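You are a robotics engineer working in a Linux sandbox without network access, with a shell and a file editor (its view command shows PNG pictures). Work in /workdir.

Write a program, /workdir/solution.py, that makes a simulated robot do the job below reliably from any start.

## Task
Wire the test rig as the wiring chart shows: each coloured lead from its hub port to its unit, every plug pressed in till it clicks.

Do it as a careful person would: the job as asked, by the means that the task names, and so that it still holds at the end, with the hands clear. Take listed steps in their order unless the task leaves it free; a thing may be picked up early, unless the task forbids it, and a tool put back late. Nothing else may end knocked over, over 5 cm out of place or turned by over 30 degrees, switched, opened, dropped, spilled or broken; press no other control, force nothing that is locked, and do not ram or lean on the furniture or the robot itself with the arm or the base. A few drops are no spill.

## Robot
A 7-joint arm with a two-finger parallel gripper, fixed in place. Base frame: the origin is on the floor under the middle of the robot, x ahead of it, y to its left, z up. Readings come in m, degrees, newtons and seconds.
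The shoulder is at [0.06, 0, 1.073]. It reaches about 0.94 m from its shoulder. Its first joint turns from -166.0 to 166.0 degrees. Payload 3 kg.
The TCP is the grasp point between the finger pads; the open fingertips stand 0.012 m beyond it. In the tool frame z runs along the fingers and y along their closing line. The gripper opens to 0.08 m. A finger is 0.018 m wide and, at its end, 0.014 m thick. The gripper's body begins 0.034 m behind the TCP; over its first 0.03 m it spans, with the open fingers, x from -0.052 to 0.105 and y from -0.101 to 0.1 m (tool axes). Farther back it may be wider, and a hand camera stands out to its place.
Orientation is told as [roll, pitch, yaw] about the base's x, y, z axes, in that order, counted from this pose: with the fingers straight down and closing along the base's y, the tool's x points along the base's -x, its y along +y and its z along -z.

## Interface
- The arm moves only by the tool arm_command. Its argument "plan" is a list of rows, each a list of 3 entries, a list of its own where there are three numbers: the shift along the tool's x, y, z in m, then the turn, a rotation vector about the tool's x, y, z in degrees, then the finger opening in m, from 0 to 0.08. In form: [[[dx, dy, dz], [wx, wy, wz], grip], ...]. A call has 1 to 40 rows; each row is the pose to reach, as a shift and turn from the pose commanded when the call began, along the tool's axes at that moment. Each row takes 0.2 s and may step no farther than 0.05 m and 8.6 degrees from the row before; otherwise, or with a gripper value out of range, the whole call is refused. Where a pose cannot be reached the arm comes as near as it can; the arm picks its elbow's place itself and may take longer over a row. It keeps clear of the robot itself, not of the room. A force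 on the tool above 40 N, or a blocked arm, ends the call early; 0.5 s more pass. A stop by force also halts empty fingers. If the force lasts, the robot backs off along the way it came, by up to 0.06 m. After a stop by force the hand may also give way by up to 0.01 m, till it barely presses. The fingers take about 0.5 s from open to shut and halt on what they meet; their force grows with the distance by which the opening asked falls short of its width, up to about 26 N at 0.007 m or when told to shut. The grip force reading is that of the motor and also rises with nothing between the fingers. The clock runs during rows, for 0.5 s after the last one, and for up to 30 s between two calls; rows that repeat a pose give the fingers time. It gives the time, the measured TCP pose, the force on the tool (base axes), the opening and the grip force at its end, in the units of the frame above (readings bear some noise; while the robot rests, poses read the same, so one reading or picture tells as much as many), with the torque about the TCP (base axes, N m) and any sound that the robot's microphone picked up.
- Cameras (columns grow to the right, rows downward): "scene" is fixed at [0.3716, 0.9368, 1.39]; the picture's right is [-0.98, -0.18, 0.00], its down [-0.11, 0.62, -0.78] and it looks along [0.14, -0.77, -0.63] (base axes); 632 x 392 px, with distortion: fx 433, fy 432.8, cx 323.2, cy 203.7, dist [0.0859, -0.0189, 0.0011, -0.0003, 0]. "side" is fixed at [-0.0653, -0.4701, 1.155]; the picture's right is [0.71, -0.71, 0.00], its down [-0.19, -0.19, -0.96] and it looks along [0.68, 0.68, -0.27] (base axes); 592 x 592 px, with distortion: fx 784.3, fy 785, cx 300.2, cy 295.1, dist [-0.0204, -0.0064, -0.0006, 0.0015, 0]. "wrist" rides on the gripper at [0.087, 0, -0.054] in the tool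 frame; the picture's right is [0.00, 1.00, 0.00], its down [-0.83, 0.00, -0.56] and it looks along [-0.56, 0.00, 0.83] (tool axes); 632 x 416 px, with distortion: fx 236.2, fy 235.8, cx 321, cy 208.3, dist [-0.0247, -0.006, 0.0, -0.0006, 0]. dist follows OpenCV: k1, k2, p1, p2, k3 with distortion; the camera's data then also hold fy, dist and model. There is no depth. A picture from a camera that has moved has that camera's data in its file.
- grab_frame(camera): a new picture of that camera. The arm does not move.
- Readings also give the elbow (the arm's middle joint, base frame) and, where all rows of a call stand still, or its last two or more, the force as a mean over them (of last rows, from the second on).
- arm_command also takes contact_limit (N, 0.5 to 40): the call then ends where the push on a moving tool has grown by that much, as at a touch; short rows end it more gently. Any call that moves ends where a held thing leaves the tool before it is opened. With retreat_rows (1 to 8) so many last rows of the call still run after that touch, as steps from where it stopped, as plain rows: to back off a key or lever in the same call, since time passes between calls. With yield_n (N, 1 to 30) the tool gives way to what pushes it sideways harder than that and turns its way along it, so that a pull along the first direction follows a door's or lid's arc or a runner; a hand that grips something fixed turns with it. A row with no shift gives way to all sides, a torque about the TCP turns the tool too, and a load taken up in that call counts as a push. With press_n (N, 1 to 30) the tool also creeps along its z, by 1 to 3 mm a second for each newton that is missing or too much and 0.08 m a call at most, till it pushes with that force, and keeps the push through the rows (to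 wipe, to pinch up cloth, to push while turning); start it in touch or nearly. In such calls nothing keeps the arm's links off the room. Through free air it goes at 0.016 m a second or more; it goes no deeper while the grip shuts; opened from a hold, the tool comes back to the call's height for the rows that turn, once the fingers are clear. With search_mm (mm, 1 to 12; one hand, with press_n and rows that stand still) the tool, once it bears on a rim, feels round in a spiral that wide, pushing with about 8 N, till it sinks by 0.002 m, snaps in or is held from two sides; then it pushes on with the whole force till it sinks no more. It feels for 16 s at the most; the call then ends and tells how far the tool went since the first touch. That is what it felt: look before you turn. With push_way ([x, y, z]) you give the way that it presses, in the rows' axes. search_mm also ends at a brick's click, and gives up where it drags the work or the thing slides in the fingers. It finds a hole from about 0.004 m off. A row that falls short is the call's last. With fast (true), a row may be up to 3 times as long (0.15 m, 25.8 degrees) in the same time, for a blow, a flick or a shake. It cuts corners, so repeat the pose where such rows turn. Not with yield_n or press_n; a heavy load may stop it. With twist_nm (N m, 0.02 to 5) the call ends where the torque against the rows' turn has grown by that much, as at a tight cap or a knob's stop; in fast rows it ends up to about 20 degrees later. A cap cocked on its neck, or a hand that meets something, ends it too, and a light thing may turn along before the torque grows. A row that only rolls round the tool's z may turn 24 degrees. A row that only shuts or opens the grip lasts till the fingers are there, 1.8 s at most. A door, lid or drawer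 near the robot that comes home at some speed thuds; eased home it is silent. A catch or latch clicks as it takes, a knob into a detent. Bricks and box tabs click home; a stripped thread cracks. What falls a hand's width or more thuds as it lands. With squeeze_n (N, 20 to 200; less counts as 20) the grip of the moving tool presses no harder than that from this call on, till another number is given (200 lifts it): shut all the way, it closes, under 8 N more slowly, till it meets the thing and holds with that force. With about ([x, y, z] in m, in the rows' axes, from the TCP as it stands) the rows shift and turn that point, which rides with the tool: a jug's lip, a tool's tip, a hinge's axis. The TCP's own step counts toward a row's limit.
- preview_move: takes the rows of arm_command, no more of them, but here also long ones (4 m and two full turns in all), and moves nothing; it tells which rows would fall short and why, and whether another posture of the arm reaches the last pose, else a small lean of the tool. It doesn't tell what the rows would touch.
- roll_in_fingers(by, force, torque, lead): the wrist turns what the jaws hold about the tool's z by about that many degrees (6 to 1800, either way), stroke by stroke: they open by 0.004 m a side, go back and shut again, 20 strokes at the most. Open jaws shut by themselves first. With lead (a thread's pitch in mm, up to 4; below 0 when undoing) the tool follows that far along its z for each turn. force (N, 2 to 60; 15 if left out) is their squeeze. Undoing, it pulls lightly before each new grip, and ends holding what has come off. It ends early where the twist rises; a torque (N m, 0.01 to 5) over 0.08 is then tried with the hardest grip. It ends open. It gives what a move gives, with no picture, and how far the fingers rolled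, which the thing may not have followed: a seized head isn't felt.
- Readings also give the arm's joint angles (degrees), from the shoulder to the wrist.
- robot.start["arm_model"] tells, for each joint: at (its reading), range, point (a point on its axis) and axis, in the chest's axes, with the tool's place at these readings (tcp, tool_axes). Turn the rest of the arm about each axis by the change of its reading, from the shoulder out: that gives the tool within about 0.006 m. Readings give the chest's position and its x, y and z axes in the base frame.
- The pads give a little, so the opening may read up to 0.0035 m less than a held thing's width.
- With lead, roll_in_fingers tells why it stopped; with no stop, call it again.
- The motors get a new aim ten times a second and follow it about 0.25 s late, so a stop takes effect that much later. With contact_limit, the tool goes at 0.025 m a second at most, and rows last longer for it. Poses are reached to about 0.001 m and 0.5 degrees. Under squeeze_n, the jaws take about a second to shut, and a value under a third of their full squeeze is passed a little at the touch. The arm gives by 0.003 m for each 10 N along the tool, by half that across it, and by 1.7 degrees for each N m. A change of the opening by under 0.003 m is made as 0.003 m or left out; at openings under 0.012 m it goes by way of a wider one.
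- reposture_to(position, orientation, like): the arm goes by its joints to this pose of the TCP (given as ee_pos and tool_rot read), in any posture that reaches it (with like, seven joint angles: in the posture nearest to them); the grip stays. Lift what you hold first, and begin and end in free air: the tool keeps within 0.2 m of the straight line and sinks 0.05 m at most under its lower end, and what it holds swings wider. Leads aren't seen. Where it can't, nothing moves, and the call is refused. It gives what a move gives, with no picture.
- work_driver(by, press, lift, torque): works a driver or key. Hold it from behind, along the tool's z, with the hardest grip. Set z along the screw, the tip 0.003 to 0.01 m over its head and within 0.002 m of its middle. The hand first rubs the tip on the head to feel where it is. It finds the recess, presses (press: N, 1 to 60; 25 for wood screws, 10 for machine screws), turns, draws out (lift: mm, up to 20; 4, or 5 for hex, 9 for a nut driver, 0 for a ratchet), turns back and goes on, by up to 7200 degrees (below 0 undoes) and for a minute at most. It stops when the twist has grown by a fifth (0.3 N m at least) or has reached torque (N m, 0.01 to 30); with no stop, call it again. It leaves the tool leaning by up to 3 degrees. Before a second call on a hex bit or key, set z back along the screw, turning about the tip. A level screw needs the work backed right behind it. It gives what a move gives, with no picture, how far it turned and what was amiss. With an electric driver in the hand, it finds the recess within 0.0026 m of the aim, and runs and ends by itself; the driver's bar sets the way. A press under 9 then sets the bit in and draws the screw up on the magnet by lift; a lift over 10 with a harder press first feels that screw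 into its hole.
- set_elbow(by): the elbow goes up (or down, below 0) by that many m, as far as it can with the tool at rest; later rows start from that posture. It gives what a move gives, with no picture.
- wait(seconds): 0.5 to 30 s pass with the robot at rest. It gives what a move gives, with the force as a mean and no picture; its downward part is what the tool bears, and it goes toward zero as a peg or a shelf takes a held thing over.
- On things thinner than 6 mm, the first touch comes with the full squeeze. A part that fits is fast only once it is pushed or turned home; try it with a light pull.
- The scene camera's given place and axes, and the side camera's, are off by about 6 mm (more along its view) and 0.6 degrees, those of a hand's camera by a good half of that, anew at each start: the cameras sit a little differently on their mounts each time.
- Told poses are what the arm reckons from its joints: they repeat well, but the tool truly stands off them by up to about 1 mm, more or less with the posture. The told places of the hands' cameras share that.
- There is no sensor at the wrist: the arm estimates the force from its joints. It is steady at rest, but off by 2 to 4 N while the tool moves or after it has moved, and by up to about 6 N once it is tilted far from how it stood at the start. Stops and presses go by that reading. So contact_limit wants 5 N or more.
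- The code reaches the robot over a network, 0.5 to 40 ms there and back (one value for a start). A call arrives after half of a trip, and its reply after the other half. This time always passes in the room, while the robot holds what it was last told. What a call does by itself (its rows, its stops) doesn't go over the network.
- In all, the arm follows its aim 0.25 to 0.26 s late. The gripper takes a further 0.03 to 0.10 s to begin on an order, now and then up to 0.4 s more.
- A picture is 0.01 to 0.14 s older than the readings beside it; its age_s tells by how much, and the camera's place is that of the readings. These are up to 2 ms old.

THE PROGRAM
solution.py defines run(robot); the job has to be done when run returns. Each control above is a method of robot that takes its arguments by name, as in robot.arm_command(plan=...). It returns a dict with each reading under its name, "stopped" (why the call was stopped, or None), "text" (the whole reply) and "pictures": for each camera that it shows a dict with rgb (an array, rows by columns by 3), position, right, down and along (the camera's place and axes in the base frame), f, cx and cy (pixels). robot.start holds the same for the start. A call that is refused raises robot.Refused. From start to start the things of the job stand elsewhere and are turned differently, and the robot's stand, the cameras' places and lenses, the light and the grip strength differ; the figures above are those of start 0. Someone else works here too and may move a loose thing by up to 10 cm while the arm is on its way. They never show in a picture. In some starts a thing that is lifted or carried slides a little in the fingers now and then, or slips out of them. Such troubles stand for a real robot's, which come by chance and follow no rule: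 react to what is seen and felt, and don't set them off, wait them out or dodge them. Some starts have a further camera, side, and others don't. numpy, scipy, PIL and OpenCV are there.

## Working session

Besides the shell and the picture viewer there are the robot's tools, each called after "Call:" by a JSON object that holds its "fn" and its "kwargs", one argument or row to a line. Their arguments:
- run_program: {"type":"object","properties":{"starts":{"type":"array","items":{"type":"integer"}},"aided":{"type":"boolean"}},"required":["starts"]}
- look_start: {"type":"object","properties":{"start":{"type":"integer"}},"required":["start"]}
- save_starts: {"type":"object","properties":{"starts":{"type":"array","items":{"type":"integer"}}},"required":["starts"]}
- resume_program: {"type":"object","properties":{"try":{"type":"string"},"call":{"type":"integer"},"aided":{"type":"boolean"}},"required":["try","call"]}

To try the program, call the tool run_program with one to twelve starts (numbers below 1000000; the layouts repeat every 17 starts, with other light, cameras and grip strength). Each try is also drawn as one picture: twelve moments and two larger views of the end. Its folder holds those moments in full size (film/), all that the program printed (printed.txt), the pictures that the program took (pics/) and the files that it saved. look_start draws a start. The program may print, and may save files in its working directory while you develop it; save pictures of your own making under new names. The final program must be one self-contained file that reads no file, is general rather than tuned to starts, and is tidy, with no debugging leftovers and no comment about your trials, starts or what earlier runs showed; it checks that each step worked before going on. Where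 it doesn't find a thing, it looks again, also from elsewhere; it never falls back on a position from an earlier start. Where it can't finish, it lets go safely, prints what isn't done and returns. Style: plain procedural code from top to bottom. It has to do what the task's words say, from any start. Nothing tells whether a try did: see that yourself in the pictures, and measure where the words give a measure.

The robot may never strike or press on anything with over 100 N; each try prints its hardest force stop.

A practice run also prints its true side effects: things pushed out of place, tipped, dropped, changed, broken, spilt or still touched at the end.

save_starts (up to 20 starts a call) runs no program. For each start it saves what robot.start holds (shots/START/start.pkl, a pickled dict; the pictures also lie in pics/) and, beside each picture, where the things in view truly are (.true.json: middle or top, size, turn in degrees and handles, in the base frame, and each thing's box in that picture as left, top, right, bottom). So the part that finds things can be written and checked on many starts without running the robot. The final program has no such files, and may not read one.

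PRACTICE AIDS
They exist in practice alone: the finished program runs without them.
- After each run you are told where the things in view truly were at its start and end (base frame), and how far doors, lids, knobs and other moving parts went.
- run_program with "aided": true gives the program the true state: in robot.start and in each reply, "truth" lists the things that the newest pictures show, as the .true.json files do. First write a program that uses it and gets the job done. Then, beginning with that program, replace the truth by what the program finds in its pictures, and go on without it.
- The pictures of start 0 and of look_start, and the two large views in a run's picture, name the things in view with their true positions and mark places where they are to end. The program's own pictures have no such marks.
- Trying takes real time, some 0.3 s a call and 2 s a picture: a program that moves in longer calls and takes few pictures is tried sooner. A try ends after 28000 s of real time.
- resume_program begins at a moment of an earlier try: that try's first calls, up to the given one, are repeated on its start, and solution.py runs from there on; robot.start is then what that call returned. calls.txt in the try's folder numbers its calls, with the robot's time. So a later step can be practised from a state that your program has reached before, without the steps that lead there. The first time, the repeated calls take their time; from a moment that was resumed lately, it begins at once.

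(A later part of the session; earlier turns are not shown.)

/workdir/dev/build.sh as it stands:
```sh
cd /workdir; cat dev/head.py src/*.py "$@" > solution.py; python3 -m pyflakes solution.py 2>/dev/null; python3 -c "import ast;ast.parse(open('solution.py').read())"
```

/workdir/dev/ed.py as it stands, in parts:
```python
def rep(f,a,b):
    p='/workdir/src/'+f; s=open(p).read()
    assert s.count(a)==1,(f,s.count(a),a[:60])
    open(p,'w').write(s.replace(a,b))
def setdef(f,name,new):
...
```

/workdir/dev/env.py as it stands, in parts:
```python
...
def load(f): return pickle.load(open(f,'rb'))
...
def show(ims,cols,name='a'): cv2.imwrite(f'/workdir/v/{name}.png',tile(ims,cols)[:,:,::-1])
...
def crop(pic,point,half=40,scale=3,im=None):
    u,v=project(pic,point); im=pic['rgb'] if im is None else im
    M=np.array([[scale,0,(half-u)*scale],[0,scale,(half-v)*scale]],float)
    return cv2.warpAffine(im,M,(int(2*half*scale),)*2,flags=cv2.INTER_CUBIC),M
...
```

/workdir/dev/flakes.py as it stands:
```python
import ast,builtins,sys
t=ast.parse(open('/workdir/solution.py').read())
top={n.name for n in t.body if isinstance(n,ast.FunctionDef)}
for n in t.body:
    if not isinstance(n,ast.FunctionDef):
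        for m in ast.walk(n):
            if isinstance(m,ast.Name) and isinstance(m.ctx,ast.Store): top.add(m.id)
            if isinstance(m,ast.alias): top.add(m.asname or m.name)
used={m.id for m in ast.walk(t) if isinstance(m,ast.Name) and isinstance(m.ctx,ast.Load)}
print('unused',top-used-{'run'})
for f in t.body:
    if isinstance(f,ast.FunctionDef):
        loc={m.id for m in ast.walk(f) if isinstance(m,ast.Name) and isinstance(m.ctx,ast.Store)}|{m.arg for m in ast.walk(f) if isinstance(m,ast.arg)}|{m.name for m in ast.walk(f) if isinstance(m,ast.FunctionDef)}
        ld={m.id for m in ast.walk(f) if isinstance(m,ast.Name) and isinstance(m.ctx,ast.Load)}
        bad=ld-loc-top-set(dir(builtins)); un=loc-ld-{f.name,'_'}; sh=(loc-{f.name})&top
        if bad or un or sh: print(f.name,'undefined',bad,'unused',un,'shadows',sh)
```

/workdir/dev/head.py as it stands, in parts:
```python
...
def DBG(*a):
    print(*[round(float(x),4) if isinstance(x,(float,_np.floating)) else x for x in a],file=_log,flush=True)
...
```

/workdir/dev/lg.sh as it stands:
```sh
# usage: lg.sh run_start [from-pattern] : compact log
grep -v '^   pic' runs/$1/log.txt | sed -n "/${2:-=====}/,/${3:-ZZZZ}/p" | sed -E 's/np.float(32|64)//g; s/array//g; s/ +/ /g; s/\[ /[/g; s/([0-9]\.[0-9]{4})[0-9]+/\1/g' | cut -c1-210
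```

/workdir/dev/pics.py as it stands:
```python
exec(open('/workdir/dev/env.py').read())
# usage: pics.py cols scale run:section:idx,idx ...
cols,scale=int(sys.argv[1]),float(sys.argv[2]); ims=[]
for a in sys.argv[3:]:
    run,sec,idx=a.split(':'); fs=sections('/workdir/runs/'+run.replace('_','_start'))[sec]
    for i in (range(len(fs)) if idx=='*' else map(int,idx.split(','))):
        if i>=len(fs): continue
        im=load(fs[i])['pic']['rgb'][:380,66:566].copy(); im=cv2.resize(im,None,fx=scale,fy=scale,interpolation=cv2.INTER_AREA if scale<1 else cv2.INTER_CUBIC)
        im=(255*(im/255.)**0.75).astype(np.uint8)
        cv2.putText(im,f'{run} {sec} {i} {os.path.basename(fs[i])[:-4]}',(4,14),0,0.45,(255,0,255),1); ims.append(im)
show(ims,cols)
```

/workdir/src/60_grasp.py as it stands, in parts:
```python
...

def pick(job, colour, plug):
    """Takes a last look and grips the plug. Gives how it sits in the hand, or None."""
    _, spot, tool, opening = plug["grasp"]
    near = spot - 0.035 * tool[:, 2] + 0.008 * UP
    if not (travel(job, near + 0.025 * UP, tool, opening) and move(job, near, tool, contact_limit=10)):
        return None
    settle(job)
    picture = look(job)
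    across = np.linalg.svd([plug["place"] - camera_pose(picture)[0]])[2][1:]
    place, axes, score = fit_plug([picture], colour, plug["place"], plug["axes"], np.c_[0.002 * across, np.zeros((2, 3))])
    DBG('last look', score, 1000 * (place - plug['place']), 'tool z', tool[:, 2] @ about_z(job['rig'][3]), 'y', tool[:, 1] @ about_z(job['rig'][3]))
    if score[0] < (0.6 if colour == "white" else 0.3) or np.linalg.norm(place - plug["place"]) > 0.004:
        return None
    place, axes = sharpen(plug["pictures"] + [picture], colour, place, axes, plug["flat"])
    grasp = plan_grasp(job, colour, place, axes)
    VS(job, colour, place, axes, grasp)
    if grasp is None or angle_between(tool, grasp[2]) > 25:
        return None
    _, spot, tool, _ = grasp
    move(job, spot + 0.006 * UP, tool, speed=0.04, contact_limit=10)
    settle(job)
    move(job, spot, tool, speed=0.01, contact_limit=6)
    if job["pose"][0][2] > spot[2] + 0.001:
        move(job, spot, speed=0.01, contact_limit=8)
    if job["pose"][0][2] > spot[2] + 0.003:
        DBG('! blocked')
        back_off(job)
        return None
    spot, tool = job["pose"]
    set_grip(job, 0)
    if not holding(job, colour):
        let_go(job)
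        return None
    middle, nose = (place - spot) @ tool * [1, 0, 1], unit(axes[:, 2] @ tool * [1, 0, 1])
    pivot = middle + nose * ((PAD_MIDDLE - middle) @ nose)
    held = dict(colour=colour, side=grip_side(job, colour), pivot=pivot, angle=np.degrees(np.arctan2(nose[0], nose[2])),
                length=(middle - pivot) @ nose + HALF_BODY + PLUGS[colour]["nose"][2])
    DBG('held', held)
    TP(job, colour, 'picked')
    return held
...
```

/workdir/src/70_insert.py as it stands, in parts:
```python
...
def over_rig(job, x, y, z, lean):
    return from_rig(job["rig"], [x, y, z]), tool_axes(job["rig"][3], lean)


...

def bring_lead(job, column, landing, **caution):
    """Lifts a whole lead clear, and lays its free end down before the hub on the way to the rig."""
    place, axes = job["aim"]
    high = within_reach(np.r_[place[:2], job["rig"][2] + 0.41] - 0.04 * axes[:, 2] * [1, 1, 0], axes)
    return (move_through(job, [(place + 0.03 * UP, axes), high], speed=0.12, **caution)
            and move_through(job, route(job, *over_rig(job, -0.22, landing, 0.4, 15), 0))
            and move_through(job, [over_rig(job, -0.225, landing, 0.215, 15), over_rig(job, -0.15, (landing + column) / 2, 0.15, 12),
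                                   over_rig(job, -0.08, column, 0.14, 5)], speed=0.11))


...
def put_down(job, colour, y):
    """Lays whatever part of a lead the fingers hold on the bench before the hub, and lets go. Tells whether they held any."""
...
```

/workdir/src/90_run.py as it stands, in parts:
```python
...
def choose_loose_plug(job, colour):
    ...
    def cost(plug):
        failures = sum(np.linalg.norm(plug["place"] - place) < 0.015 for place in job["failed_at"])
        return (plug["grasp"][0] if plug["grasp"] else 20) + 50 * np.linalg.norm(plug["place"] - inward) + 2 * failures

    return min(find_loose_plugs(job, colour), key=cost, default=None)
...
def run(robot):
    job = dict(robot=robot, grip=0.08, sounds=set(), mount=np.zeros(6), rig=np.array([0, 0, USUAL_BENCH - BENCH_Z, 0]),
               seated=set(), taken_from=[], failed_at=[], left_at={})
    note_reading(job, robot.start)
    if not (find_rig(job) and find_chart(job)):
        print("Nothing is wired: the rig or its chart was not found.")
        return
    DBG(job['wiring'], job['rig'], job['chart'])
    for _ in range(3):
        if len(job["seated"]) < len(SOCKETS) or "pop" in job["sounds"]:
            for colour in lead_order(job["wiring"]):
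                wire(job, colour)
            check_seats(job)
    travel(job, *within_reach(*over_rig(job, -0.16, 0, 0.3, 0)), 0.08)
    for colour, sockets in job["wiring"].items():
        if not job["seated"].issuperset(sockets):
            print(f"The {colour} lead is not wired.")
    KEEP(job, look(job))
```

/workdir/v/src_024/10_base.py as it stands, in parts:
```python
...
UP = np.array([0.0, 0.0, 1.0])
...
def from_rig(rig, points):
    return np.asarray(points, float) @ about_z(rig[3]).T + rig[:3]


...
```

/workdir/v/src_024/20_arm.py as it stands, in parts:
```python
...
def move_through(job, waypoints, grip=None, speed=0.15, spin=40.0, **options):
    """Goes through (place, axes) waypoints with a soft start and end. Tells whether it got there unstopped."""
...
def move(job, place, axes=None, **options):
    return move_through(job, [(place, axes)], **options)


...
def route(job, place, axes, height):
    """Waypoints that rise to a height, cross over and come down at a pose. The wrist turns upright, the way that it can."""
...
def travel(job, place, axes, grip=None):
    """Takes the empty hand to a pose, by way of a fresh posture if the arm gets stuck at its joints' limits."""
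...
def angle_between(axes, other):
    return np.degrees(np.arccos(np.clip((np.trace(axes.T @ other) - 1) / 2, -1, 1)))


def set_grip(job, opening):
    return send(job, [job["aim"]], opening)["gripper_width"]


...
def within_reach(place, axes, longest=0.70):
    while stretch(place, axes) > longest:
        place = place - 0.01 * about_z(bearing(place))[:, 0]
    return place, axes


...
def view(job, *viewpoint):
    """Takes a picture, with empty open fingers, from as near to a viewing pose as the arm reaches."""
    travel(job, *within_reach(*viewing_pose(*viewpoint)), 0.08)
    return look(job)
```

```bash
cd /workdir && python3 dev/pics.py 3 1.0 027_200:green5_190:3,5,25,27,29,30;  sh dev/lg.sh 027_start200 green5_190 green2_459 | sed -E "s/q \[[^]]*\]//; s/the force on the tool changed.*//" | grep -v "^fit\|^track" | sed -n '/drag 0.03 169/,/picked/p' | cut -c1-170
```

```text
! drag 0.03 169
 . 364.7 [0.0397 -0.3248 0.0226] [0.1, -14.8, 59.2] F [-0.7 0.2 -2.1] w 0.0299 0.1  
 . 367.6 [0.0401 -0.3237 -0.0172] [0.0, -14.8, 59.1] F [-3.6 1.1 0.7] w 0.0296 0.1  
NOT FOLLOWED stopped in row 12: 
 . 368.4 [0.0395 -0.3245 -0.016 ] [0.1, -14.8, 59.1] F [-0.4 0.1 -1.8] w 0.0299 0.0  
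 . 369.3 [0.0395 -0.3245 -0.0155] [0.1, -14.8, 59.1] F [-0.6 -0.2 -0.4] w 0.0136 38.0  
 . 376.6 [-0.152 0.032 0.019] [0.1, -0.2, 29.2] F [-0.6 -0.3 -1.1] w 0.0136 37.8  
 . 378.8 [-0.1518 0.0323 -0.0146] [0.1, -0.3, 29.2] F [-1.7 -0.6 -1.9] w 0.0136 38.0  
NOT FOLLOWED stopped in row 2: 
 . 379.7 [-0.1518 0.0322 -0.0146] [0.1, -0.2, 29.2] F [-1.7 -0.7 -1.8] w 0.0258 0.0  
 . 381.4 [-0.1524 0.0319 0.0669] [0.1, -0.3, 29.2] F [-0.5 -0.4 -2.8] w 0.0258 0.1  
 . 383.0 [-0.1429 0.1024 0.1237] [0.1, 10.1, 29.2] F [-0.8 0.1 -1. ] w 0.0799 0.1  
 . 384.6 [-0.144 -0.0375 0.1241] [0.1, 10.1, 29.2] F [-1.9 0.6 -2.3] w 0.0799 0.1  
plug green [-0.1436 0.0335 -0.0359] [0.81 0.58 -0. ] roll 0.0 cost 1.5 err [-1.1 -0.4 -1.4] 0 -1
plug green [-0.1401 -0.1807 -0.0341] [0.65 -0.76 0. ] roll -0.0 cost None err [1.6 -1. -5.7] 1 4
 . 394.1 [-0.1706 0.0145 0.0307] [-0.2, 44.9, -115.9] F [-0.8 -1.3 -1.4] w 0.0238 0.0  
 . 395.6 [-0.1707 0.0146 0.007 ] [-0.2, 44.9, -115.9] F [-0.1 0.2 -1.3] w 0.0238 0.2  
last look [0.6966] [0.3251 0.1654 0.0167] tool z [0.5746 0.4104 -0.7081] y [0.58 -0.8146 -0.0016]
plug green [-0.143 0.0337 -0.0364] [0.82 0.58 -0. ] roll -0.0 cost 1.4 err [-0.6 0. -2. ] 0 -1
 . 398.1 [-0.1497 0.0286 -0.0206] [-0.2, 44.8, -115.9] F [-1.9 -0.5 -0.7] w 0.0238 0.0  
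 . 399.4 [-0.1496 0.0293 -0.0268] [-0.2, 44.8, -115.9] F [-1.3 0.8 -0.1] w 0.0238 0.0  
 . 400.3 [-0.1496 0.0293 -0.0268] [-0.2, 44.8, -115.9] F [-1.3 0.8 -0.2] w 0.0122 37.9  
held {'colour': 'green', 'side': 0, 'pivot': ([-0.0053, 0. , 0.0083]), 'angle': (45.0740), 'length': (0.0317)}
 true picked green rig [-0.1421 0.0347 -0.0344] tool [0.0012 -0.0001 0.0119] yaw 69 tilt 92
```

View /workdir/v/a.png

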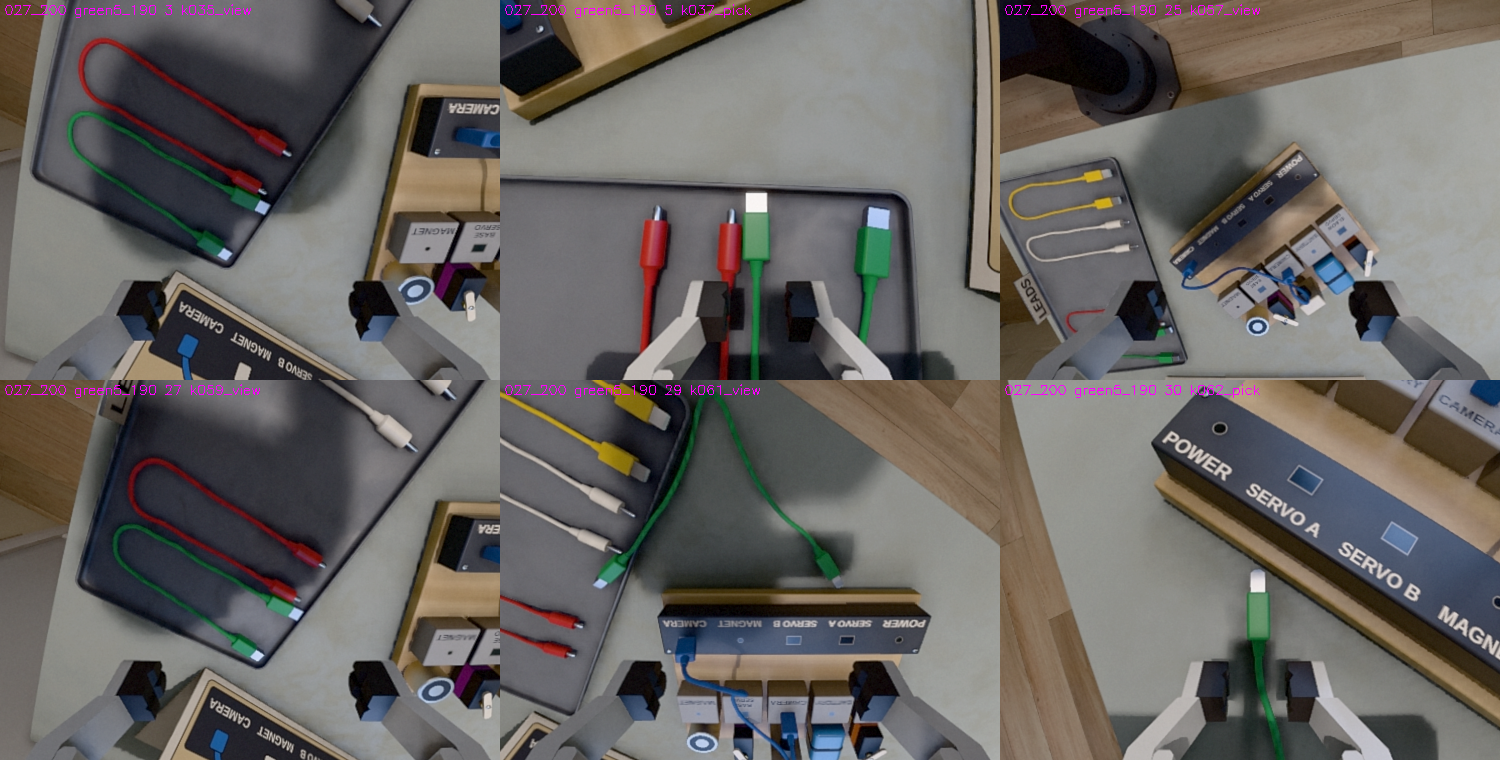

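```bash
cd /workdir && python3 dev/pics.py 3 1.0 027_200:blue7_20:2,3 027_200:white3_913:0,2 024_138:yellow1_461:0,2; sh dev/lg.sh 027_start200 white3_913 | sed -E "s/q \[[^]]*\]//; s/the force on the tool changed.*//" | grep -v "^fit\|^track" | sed -n '/drag/,$p' | cut -c1-150 | head -64
```

```text
! drag 0.03 8
 . 953.5 [-0.1412 -0.0773 0.0256] [0.1, -14.8, 14.2] F [-0.4 -0. -2.1] w 0.0303 0.1  
 . 956.8 [-0.1423 -0.0782 -0.0248] [0.1, -14.8, 14.2] F [-0.7 -0.5 -3.8] w 0.0303 0.0  
 . 957.7 [-0.1423 -0.0782 -0.0248] [0.1, -14.8, 14.2] F [-0.8 -0.5 -3.7] w 0.0109 38.1  
 . 960.6 [-0.15 -0.1132 0.0199] [0.0, 0.1, 29.4] F [0.9 -1.7 -3.3] w 0.0105 38.4  
 . 962.7 [-0.1504 -0.1131 -0.0196] [0.1, 0.1, 29.4] F [0.2 -1.1 -1.3] w 0.0105 37.9  
 . 963.4 [-0.1504 -0.1131 -0.0196] [0.1, 0.1, 29.4] F [0.1 -1.3 -1.1] w 0.0235 0.2  
 . 965.1 [-0.1499 -0.113 0.0628] [0.1, 0.1, 29.4] F [-0.1 -0.4 -5.7] w 0.0235 0.0  
 . 966.6 [-0.144 -0.0428 0.1232] [-0.1, 9.8, 29.2] F [-0.5 -1.2 -1.5] w 0.0799 0.1  
 . 968.2 [-0.1437 -0.1837 0.1237] [0.2, 9.9, 29.0] F [0.2 -1.4 -2.6] w 0.0799 0.1  
 . 969.2 [-0.1438 -0.183 0.1236] [0.2, 9.9, 29.1] F [-1.2 -1.4 -4.1] w 0.0799 0.0  
! elbow
 . 977.2 [-0.105 0.0525 0.2519] [0.2, 18.1, -11.8] F [-0.5 -1.8 -4. ] w 0.0799 0.1  
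 . 985.1 [-0.1671 -0.0551 0.1231] [0.2, 9.8, 29.4] F [-0.9 -1.8 -1.7] w 0.0799 0.1  
 . 986.6 [-0.0268 -0.0534 0.1242] [0.2, 9.9, 29.3] F [0.6 -0.8 -2.2] w 0.0799 0.1  
 . 987.9 [-0.0271 -0.0531 0.1244] [0.3, 9.8, 29.3] F [0.2 -1.3 -3.8] w 0.0799 0.0  
! elbow
! again
 . 992.1 [-0.1662 -0.1777 0.1256] [0.2, 9.7, 29.3] F [-0.2 -0.5 -3. ] w 0.0799 0.0  
 . 993.8 [-0.1317 -0.0406 0.1254] [0.2, 9.8, 29.3] F [-0.2 -1. -2.1] w 0.0799 0.1  
plug white [-0.1453 -0.1088 -0.0251] [-0.75 0.14 -0.65] roll -0.13 cost 0.8 err [-1.2 -0.1 0. ] -1 -42
 . 998.5 [-0.1473 -0.1072 0.0487] [-1.3, -10.3, 17.8] F [-1.2 -1.6 -0.9] w 0.0224 0.1  
 . 1000.0 [-0.1471 -0.1069 0.0239] [-1.3, -10.3, 17.8] F [-0.8 -0.7 -2.1] w 0.0224 0.1  
last look [0.8081] [1.2125 -0.6621 1.1192] tool z [0.1718 -0.059 -0.9834] y [0.1997 0.9796 -0.0239]
plug white [-0.1452 -0.1089 -0.0246] [-0.74 0.13 -0.66] roll -0.11 cost 0.8 err [-1.1 -0.2 0.5] -2 -43
 . 1002.5 [-0.1429 -0.11 -0.0093] [2.1, -6.2, 20.5] F [-0.3 0.1 -2.3] w 0.0224 0.1  
 . 1003.8 [-0.1428 -0.1089 -0.0149] [2.1, -6.3, 20.5] F [-0.3 -0.3 -2.7] w 0.0224 0.1  
 . 1004.7 [-0.1428 -0.1089 -0.0149] [2.1, -6.3, 20.5] F [-0.3 -0.3 -2.6] w 0.0105 38.0  
held {'colour': 'white', 'side': 1, 'pivot': ([-0.0019, 0. , 0.0057]), 'angle': (55.1568), 'length': (0.0334)}
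 true picked white rig [-0.1457 -0.109 -0.0254] tool [0.0039 -0.0009 0.0101] yaw -50 tilt 51
 . 1007.0 [-0.1151 -0.0512 0.0802] [0.2, -10.2, 29.4] F [-1.3 -3.2 -3.2] w 0.0105 38.0  
stance 0 28
 . 1008.8 [-0.0351 -0.0522 0.0587] [0.1, -28.2, 29.0] F [-1.2 -2.1 -2.8] w 0.0105 37.9  
 true carried white rig [-0.0343 -0.0524 0.0476] tool [0.0041 -0.0004 0.0104] yaw -34 tilt 29
 . 1010.6 [-0.0352 -0.0519 0.0248] [0.2, -28.2, 29.0] F [-0.3 -0.9 -1.4] w 0.0105 38.2  
 . 1011.9 [-0.0354 -0.0519 0.0249] [0.3, -28.1, 28.9] F [-0.9 -0.9 -1.2] w 0.0112 10.0  
 . 1014.6 [-0.0628 -0.0519 0.029 ] [0.2, -28.2, 29.0] F [2.8 -0.1 -3.5] w 0.0109 8.1  
 . 1015.3 [-0.063 -0.0519 0.0291] [0.2, -28.3, 29.0] F [3.4 -0.9 -4.1] w 0.0102 37.8  
 true wiped white rig [-0.0572 -0.0522 0.0166] tool [0.0008 -0.0003 0.0138] yaw -45 tilt 2
 . 1016.6 [-0.062 -0.0521 0.0492] [0.2, -28.2, 29.0] F [0.7 -0.6 -6.5] w 0.0102 38.1  
 . 1018.0 [-0.0982 -0.0522 0.0386] [0.1, -28.1, 29.1] F [-0.1 -1. -3.2] w 0.0102 38.0  
 . 1018.9 [-0.0984 -0.052 0.0378] [0.1, -28.3, 29.0] F [-1.6 -1.8 2.7] w 0.0102 38.1  
lean 0.003 depth -0.2341 [-1.6 -1.8 2.7] [-0.08 -0.31 0.23] {'snap'}
felt -0.2341
 . 1019.6 [-0.0979 -0.052 0.0397] [0.2, -28.2, 29.0] F [-0.7 -2. -3.4] w 0.0102 37.7  
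 . 1020.5 [-0.0833 -0.052 0.0398] [0.2, -28.2, 29.0] F [-1.3 0.2 -3.2] w 0.0102 38.5  
 . 1021.6 [-0.0832 -0.0521 0.0356] [0.2, -28.2, 29.0] F [-0.7 1.3 -2.3] w 0.0102 38.2  
lean 0.005 depth 2.2 [-0.7 1.3 -2.3] [-0.14 -0.22 0.12] set()
 . 1022.5 [-0.0834 -0.052 0.0333] [0.2, -28.3, 29.0] F [-0.2 -0.2 2.9] w 0.0102 38.2  
lean 0.005 depth 4.5 [-0.2 -0.2 2.9] [-0.09 -0.19 0.22] set()
ENTERED 0 0
 . 1023.4 [-0.0835 -0.0522 0.0304] [0.2, -28.4, 29.0] F [-1. -0.7 7. ] w 0.0102 38.4  
lean 0.008 depth 7.4 [-1. -0.7 7. ] [-0.18 -0.16 0.24] set()
 . 1024.3 [-0.0834 -0.0521 0.0296] [0.2, -28.6, 28.9] F [-1.8 -0.8 12.5] w 0.0102 37.9  
lean 0.008 depth 8.2 [-1.8 -0.8 12.5] [-0.17 -0.12 0.26] set()
 . 1025.2 [-0.0836 -0.0521 0.0283] [0.3, -28.7, 28.9] F [-2.4 -2.4 16.6] w 0.0102 37.8  
lean 0.0092 depth 9.5 [-2.4 -2.4 16.6] [0. -0.14 0.3 ] set()
 . 1026.9 [-0.0853 -0.0522 0.0234] [1.1, -28.5, 28.8] F [1. -1. -2.] w 0.0102 37.9  snap
NOT FOLLOWED stopped in row 6: the force on the tool passed its limit at 40 N (the readings are from after the stop); the commanded pose is now the me
 true rocked white rig [-0.0791 -0.0525 0.0116] tool [0.0002 -0.0005 0.0133] yaw -45 tilt 1
 . 1027.8 [-0.0846 -0.0518 0.0233] [0.2, -27.5, 29.3] F [-4.4 0.9 -1.1] w 0.0102 38.3  
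lean 0 depth 14.5 [-4.4 0.9 -1.1] [-0.05 -0.06 0.27] {'snap'}
 true pressed white rig [-0.0786 -0.0516 0.0116] tool [0.0001 0.0002 0.0131] yaw -45 tilt 1
 . 1028.9 [-0.0849 -0.0514 0.0237] [0.0, -27.7, 29.2] F [-1.1 0.5 -2.2] w 0.0241 0.1  
```

View /workdir/v/a.png

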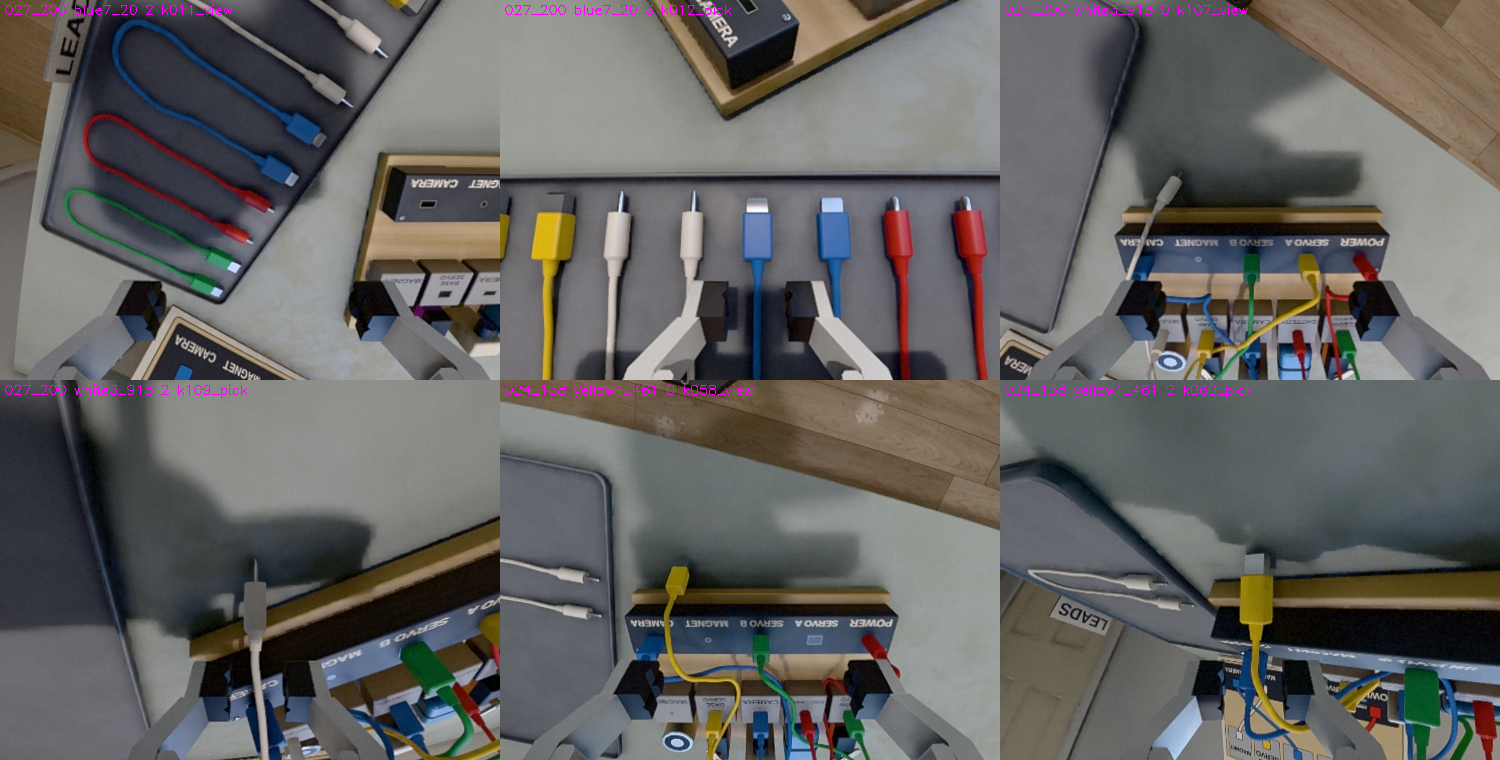

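```bash
cd /workdir && cat >> dev/proud.py <<'E'
np.save('/tmp/R.npy',R)
m=np.minimum(R[...,1]-1,R[...,2])
for th in (1.5,2,2.5,3): print(th,(m>th).sum(),'of',m.size,(m>th).sum(0))
E
python3 dev/proud.py 018 019 024 027 | tail -4
```

```text
1.5 24 of 440 [0 5 3 0 2 0 2 2 6 4]
2 17 of 440 [0 5 2 0 2 0 1 0 4 3]
2.5 12 of 440 [0 4 1 0 2 0 0 0 2 3]
3 7 of 440 [0 3 0 0 1 0 0 0 0 3]
```

```bash
cd /workdir && python3 -c "
import numpy as np
np.set_printoptions(precision=2,suppress=True)
R=np.load('/tmp/R.npy'); m=np.minimum(R[...,1]-1,R[...,2])
for i,s in np.argwhere(m>2.5): print(i,s,R[i,s])
"; cat > /tmp/w.py <<'E'
exec(open('/workdir/dev/env.py').read())
ims=[]
for run in '027_start200 027_start201'.split():
    for f in sorted(glob.glob(f'/workdir/runs/{run}/k*.pkl'))[-4:-2]:
        d=load(f); ims.append(crop(d['pic'],d['job']['rig'][:3],190,2)[0][150:600])
show(ims,2)
E
python3 /tmp/w.py
```

```text
2 9 [ 0.   12.55 10.77  0.47  0.  ]
5 1 [0.   4.86 5.72 0.6  2.  ]
5 8 [0.2  3.88 3.2  0.69 1.  ]
8 8 [0.2  3.8  3.78 0.47 1.  ]
8 9 [0.   6.17 9.25 0.48 1.  ]
9 1 [ 0.    6.43 10.46  0.62  1.  ]
16 2 [0.   3.7  3.18 0.53 2.  ]
22 1 [2.   4.09 2.76 0.67 1.  ]
30 4 [1.   4.97 2.65 0.5  4.  ]
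32 4 [3.   4.66 5.74 0.52 4.  ]
32 9 [0.   5.17 7.81 0.19 0.  ]
36 1 [0.   5.23 7.78 0.52 1.  ]
```

View /workdir/v/a.png

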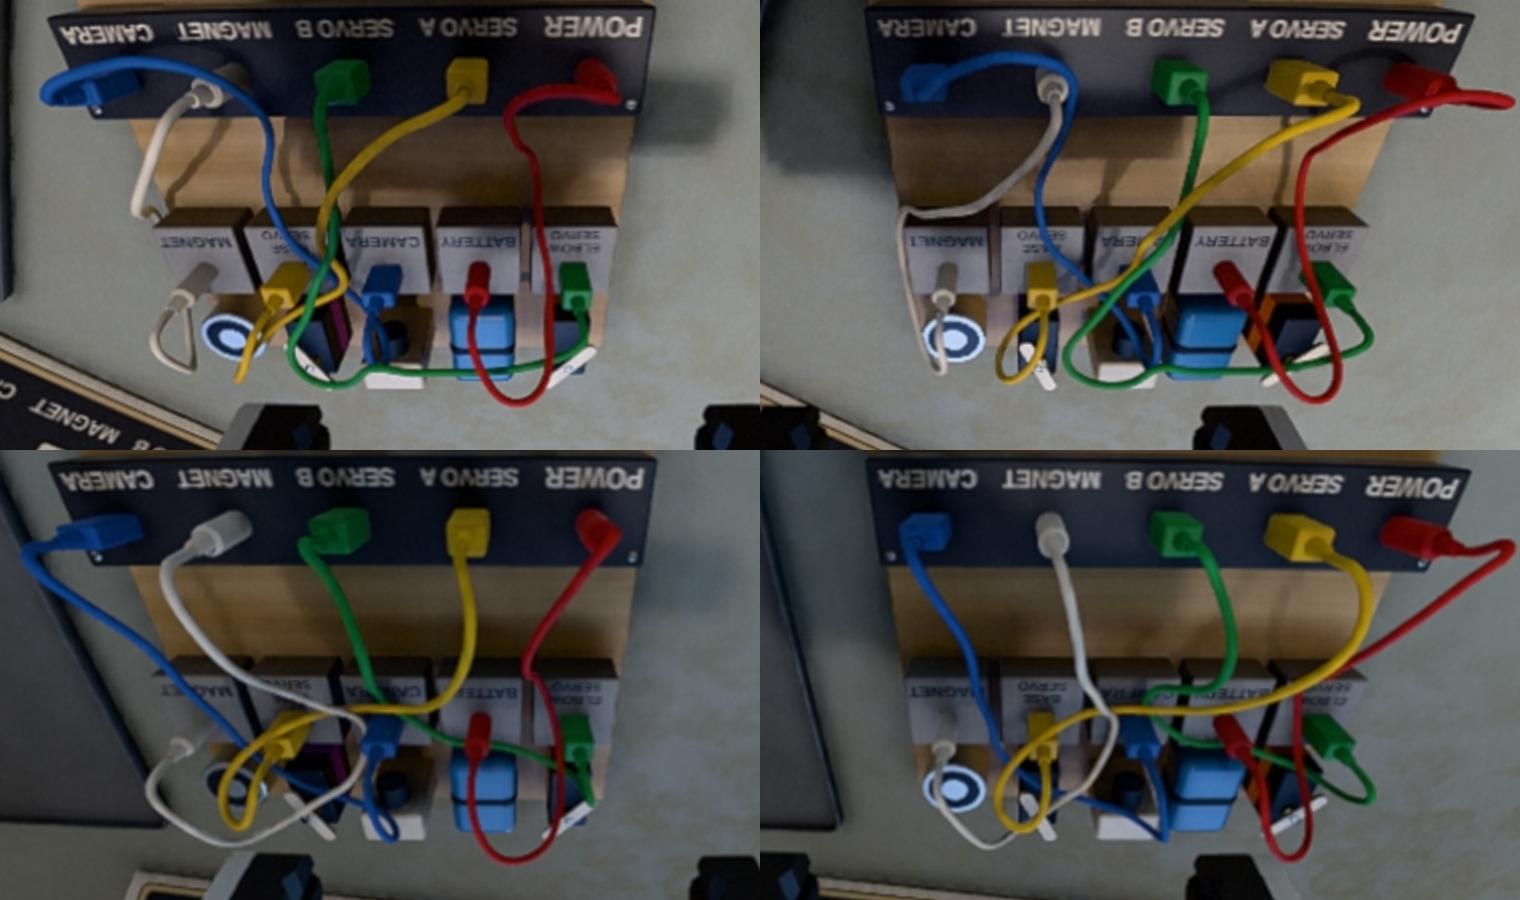

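```bash
cd /workdir && cat > /tmp/e.py <<'E'
exec(open('/workdir/dev/ed.py').read())
setdef('70_insert.py','bring_lead','''
def lift_lead(job, landing, **caution):
    """Lifts a whole lead clear, and sets its free end down before the hub."""
    place, axes = job["aim"]
    high = within_reach(np.r_[place[:2], job["rig"][2] + 0.41] - 0.04 * axes[:, 2] * [1, 1, 0], axes)
    return (move_through(job, [(place + 0.03 * UP, axes), high], speed=0.12, **caution)
            and move_through(job, route(job, *over_rig(job, -0.22, landing, 0.4, 15), 0))
            and move(job, *over_rig(job, -0.225, landing, 0.215, 15), speed=0.1))


def bring_lead(job, column, landing, **caution):
    """Takes one end of a whole lead to a column, with the other left lying before the hub."""
    return lift_lead(job, landing, **caution) and move_through(
        job, [over_rig(job, -0.15, (landing + column) / 2, 0.15, 12), over_rig(job, -0.08, column, 0.14, 5)], speed=0.1)
''')
rep('70_insert.py','''            set_grip(job, 0)
            return put_down(job, colour, y)
''','''            if set_grip(job, 0) > 0.0015 and job["seated"].isdisjoint(job["wiring"][colour]):
                lift_lead(job, y - np.copysign(0.14, y), contact_limit=8)
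            return put_down(job, colour, y)
''')
rep('60_grasp.py','''def pick(job, colour, plug):
    """Takes a last look and grips the plug. Gives how it sits in the hand, or None."""
''','''def failures_at(job, place):
    return sum(np.linalg.norm(place - other) < 0.015 for other in job["failed_at"])


def pick(job, colour, plug):
    """Takes a last look and grips the plug. Gives how it sits in the hand, or None.

    The hand's shadow or a glare may spoil that look, so it counts for less where the plug has been found a second time.
    """
''')
rep('60_grasp.py','''    if score[0] < (0.6 if colour == "white" else 0.3) or np.linalg.norm(place - plug["place"]) > 0.004:
        return None
''','''    least = (0.6 if colour == "white" else 0.3) / (1 + failures_at(job, place))
    if score[0] < least or np.linalg.norm(place - plug["place"]) > 0.004:
        return None
''')
rep('60_grasp.py','''    if grasp is None or angle_between(tool, grasp[2]) > 25:
        return None
    _, spot, tool, _ = grasp
''','''    spot, tool = grasp[1:3] if grasp and angle_between(tool, grasp[2]) < 25 else (spot + place - plug["place"], tool)
''')
rep('90_run.py','''        failures = sum(np.linalg.norm(plug["place"] - place) < 0.015 for place in job["failed_at"])
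        return (plug["grasp"][0] if plug["grasp"] else 20) + 50 * np.linalg.norm(plug["place"] - inward) + 2 * failures
''','''        place, grasp = plug["place"], plug["grasp"]
        return (grasp[0] if grasp else 20) + 50 * np.linalg.norm(place - inward) + 2 * failures_at(job, place)
''')
rep('90_run.py','''    travel(job, *within_reach(*over_rig(job, -0.16, 0, 0.3, 0)), 0.08)
''','''    DBG([len(view(job, from_rig(job["rig"], [0, side, 0]), job["rig"][3], 25, 0.13, 0.22)) for side in (-0.04, 0.04)])
    travel(job, *within_reach(*over_rig(job, -0.16, 0, 0.3, 0)), 0.08)
''')
E
python3 /tmp/e.py; sh dev/lg.sh 027_start205 green5_157 green2_ | sed -E "s/q \[[^]]*\]//; s/the force on the tool changed.*//" | grep -v "^fit\|^ \. " | head -12; sh dev/lg.sh 027_start200 red0_610 red0_697 | sed -E "s/q \[[^]]*\]//; s/the force on the tool changed.*//" | grep -v "^fit\|^ \. \|^track" | cut -c1-130 | head -40
```

```text
===== green5_157
track 21 [-0.0664 0.3737 -0.0483]
track 26 [-0.1271 -0.6674 -0.0317]
! elbow
track failed
plug green [0.1778 -0.247 -0.0333] [0.2 0.98 -0. ] roll -0.0 cost 6.3 err [-0.6 -1.1 -0.4] 0 -1
last look [0.6703] [0.1414 -1.8706 1.2962] tool z [0.2203 0.0429 -0.9745] y [0.9582 -0.1966 0.2079]
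plug green [0.1782 -0.2468 -0.0339] [0.19 0.98 0. ] roll -0.0 cost 6.3 err [-0.2 -0.8 -0.9] 0 0
held {'colour': 'green', 'side': 1, 'pivot': ([-0.0009, -0. , 0.0132]), 'angle': (84.8714), 'length': (0.0321)}
 true picked green rig [0.1787 -0.2446 -0.032 ] tool [0.0072 -0.0004 0.0135] yaw 169 tilt 90
track 25 [0.7627 0.6859 0.0483]
stance 0 28
===== red0_610
! elbow
plug red [-0.1582 0.1105 -0.0312] [-0.83 0.27 -0.48] roll -0.11 cost 0.3 err [-0.3 -0.4 -0.8] 0 -22
last look [0.8338] [-0.3305 0.0615 -0.1348] tool z [-0.2592 0.0986 -0.9608] y [0.2971 0.9547 0.0178]
plug red [-0.1582 0.1105 -0.0313] [-0.84 0.27 -0.48] roll -0.04 cost 0.3 err [-0.3 -0.3 -0.8] 0 -24
held {'colour': 'red', 'side': 1, 'pivot': ([-0.002, 0. , 0.005]), 'angle': (45.1169), 'length': (0.0287)}
 true picked red rig [-0.1591 0.1103 -0.0294] tool [0.0033 -0.0005 0.0076] yaw 97 tilt 59
stance 0 28
 true carried red rig [-0.0384 0.1038 0.0386] tool [0.0035 -0. 0.0135] yaw 130 tilt 35
 true wiped red rig [-0.0545 0.1037 0.0136] tool [-0.0005 -0.0007 0.0159] yaw 135 tilt 7
lean 0.003 depth -4.9721 [-1.3 0.8 4. ] [-0.15 -0.04 0.1 ] {'snap'}
felt -4.9721
 true carried red rig [-0.0422 0.1034 0.0426] tool [0.0004 -0.0006 0.0163] yaw 135 tilt 8
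 true wiped red rig [-0.0543 0.1044 0.0176] tool [-0. 0.0003 0.0162] yaw 134 tilt 8
lean 0.003 depth 0.1 [-0.7 0. 3.5] [-0.17 -0.06 0.29] {'snap'}
lean 0.003 depth 0.2 [-1.4 -0.4 5.5] [-0.19 -0.03 0.25] {'snap'}
felt 0.2
lean 0.005 depth 1.6 [0.1 -1.2 2.4] [-0.1 -0.03 0.27] set()
lean 0.005 depth 2.5 [0.6 0. 6.9] [-0.11 0.04 0.25] set()
ENTERED 0 0
lean 0.008 depth 2.8 [-0.5 -0.2 14.1] [-0.14 -0.03 0.2 ] set()
lean 0.0092 depth 3.2 [0.5 -0.2 15.3] [-0.21 -0.08 0.18] set()
lean 0.0104 depth 3.3 [0.8 -1. 17.2] [-0.25 -0.17 0.2 ] set()
 true rocked red rig [-0.0731 0.1035 0.0196] tool [0.001 -0.0005 0.0149] yaw 134 tilt 15
lean 0.0116 depth 3.9 [2.1 -0.7 19. ] [-0.17 -0.3 0.23] set()
 true rocked red rig [-0.0717 0.1039 0.0196] tool [0.0003 0. 0.014 ] yaw 134 tilt 18
lean 0.0128 depth 5.2 [3. -0.5 20.8] [-0.19 -0.22 0.01] set()
 true rocked red rig [-0.0709 0.1034 0.0196] tool [0.0001 -0.0004 0.0128] yaw 133 tilt 21
lean 0.014 depth 6.5 [3.1 -0.7 22.1] [-0.18 -0.7 0.1 ] set()
 true rocked red rig [-0.0709 0.1034 0.0186] tool [0.0004 -0.0004 0.0116] yaw 132 tilt 24
lean 0.014 depth 8.3 [4.1 -0.2 24.1] [-0.12 -0.33 0.07] set()
 true rocked red rig [-0.0695 0.1038 0.0186] tool [-0.0009 -0. 0.0106] yaw 132 tilt 27
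lean 0.014 depth 9.6 [5.8 -2.3 23.6] [0.16 -0.33 0.1 ] set()
 true rocked red rig [-0.0686 0.1033 0.0176] tool [-0.0006 -0.0003 0.0099] yaw 131 tilt 31
lean 0.0152 depth 11.1 [4.1 -1.4 24.9] [-0.11 -0.44 0.06] set()
 true rocked red rig [-0.0673 0.1037 0.0166] tool [-0.0009 0.0003 0.0094] yaw 128 tilt 36
lean 0.0152 depth 12.7 [9.1 -0.9 24.3] [-0.29 -0.25 0.06] set()
 true rocked red rig [-0.0664 0.1032 0.0166] tool [-0.0013 -0.0005 0.0083] yaw 127 tilt 39
lean 0.0164 depth 14.3 [9.9 -1.5 27.2] [0.02 -0.16 0.08] set()
 true rocked red rig [-0.0619 0.103 0.0136] tool [-0.0042 -0.0007 0.008 ] yaw 121 tilt 53
```

```bash
cd /workdir && sh dev/build.sh && python3 dev/flakes.py | grep -v "undefined set() unused set()"
```

```text
unused {'SCENE'}
```

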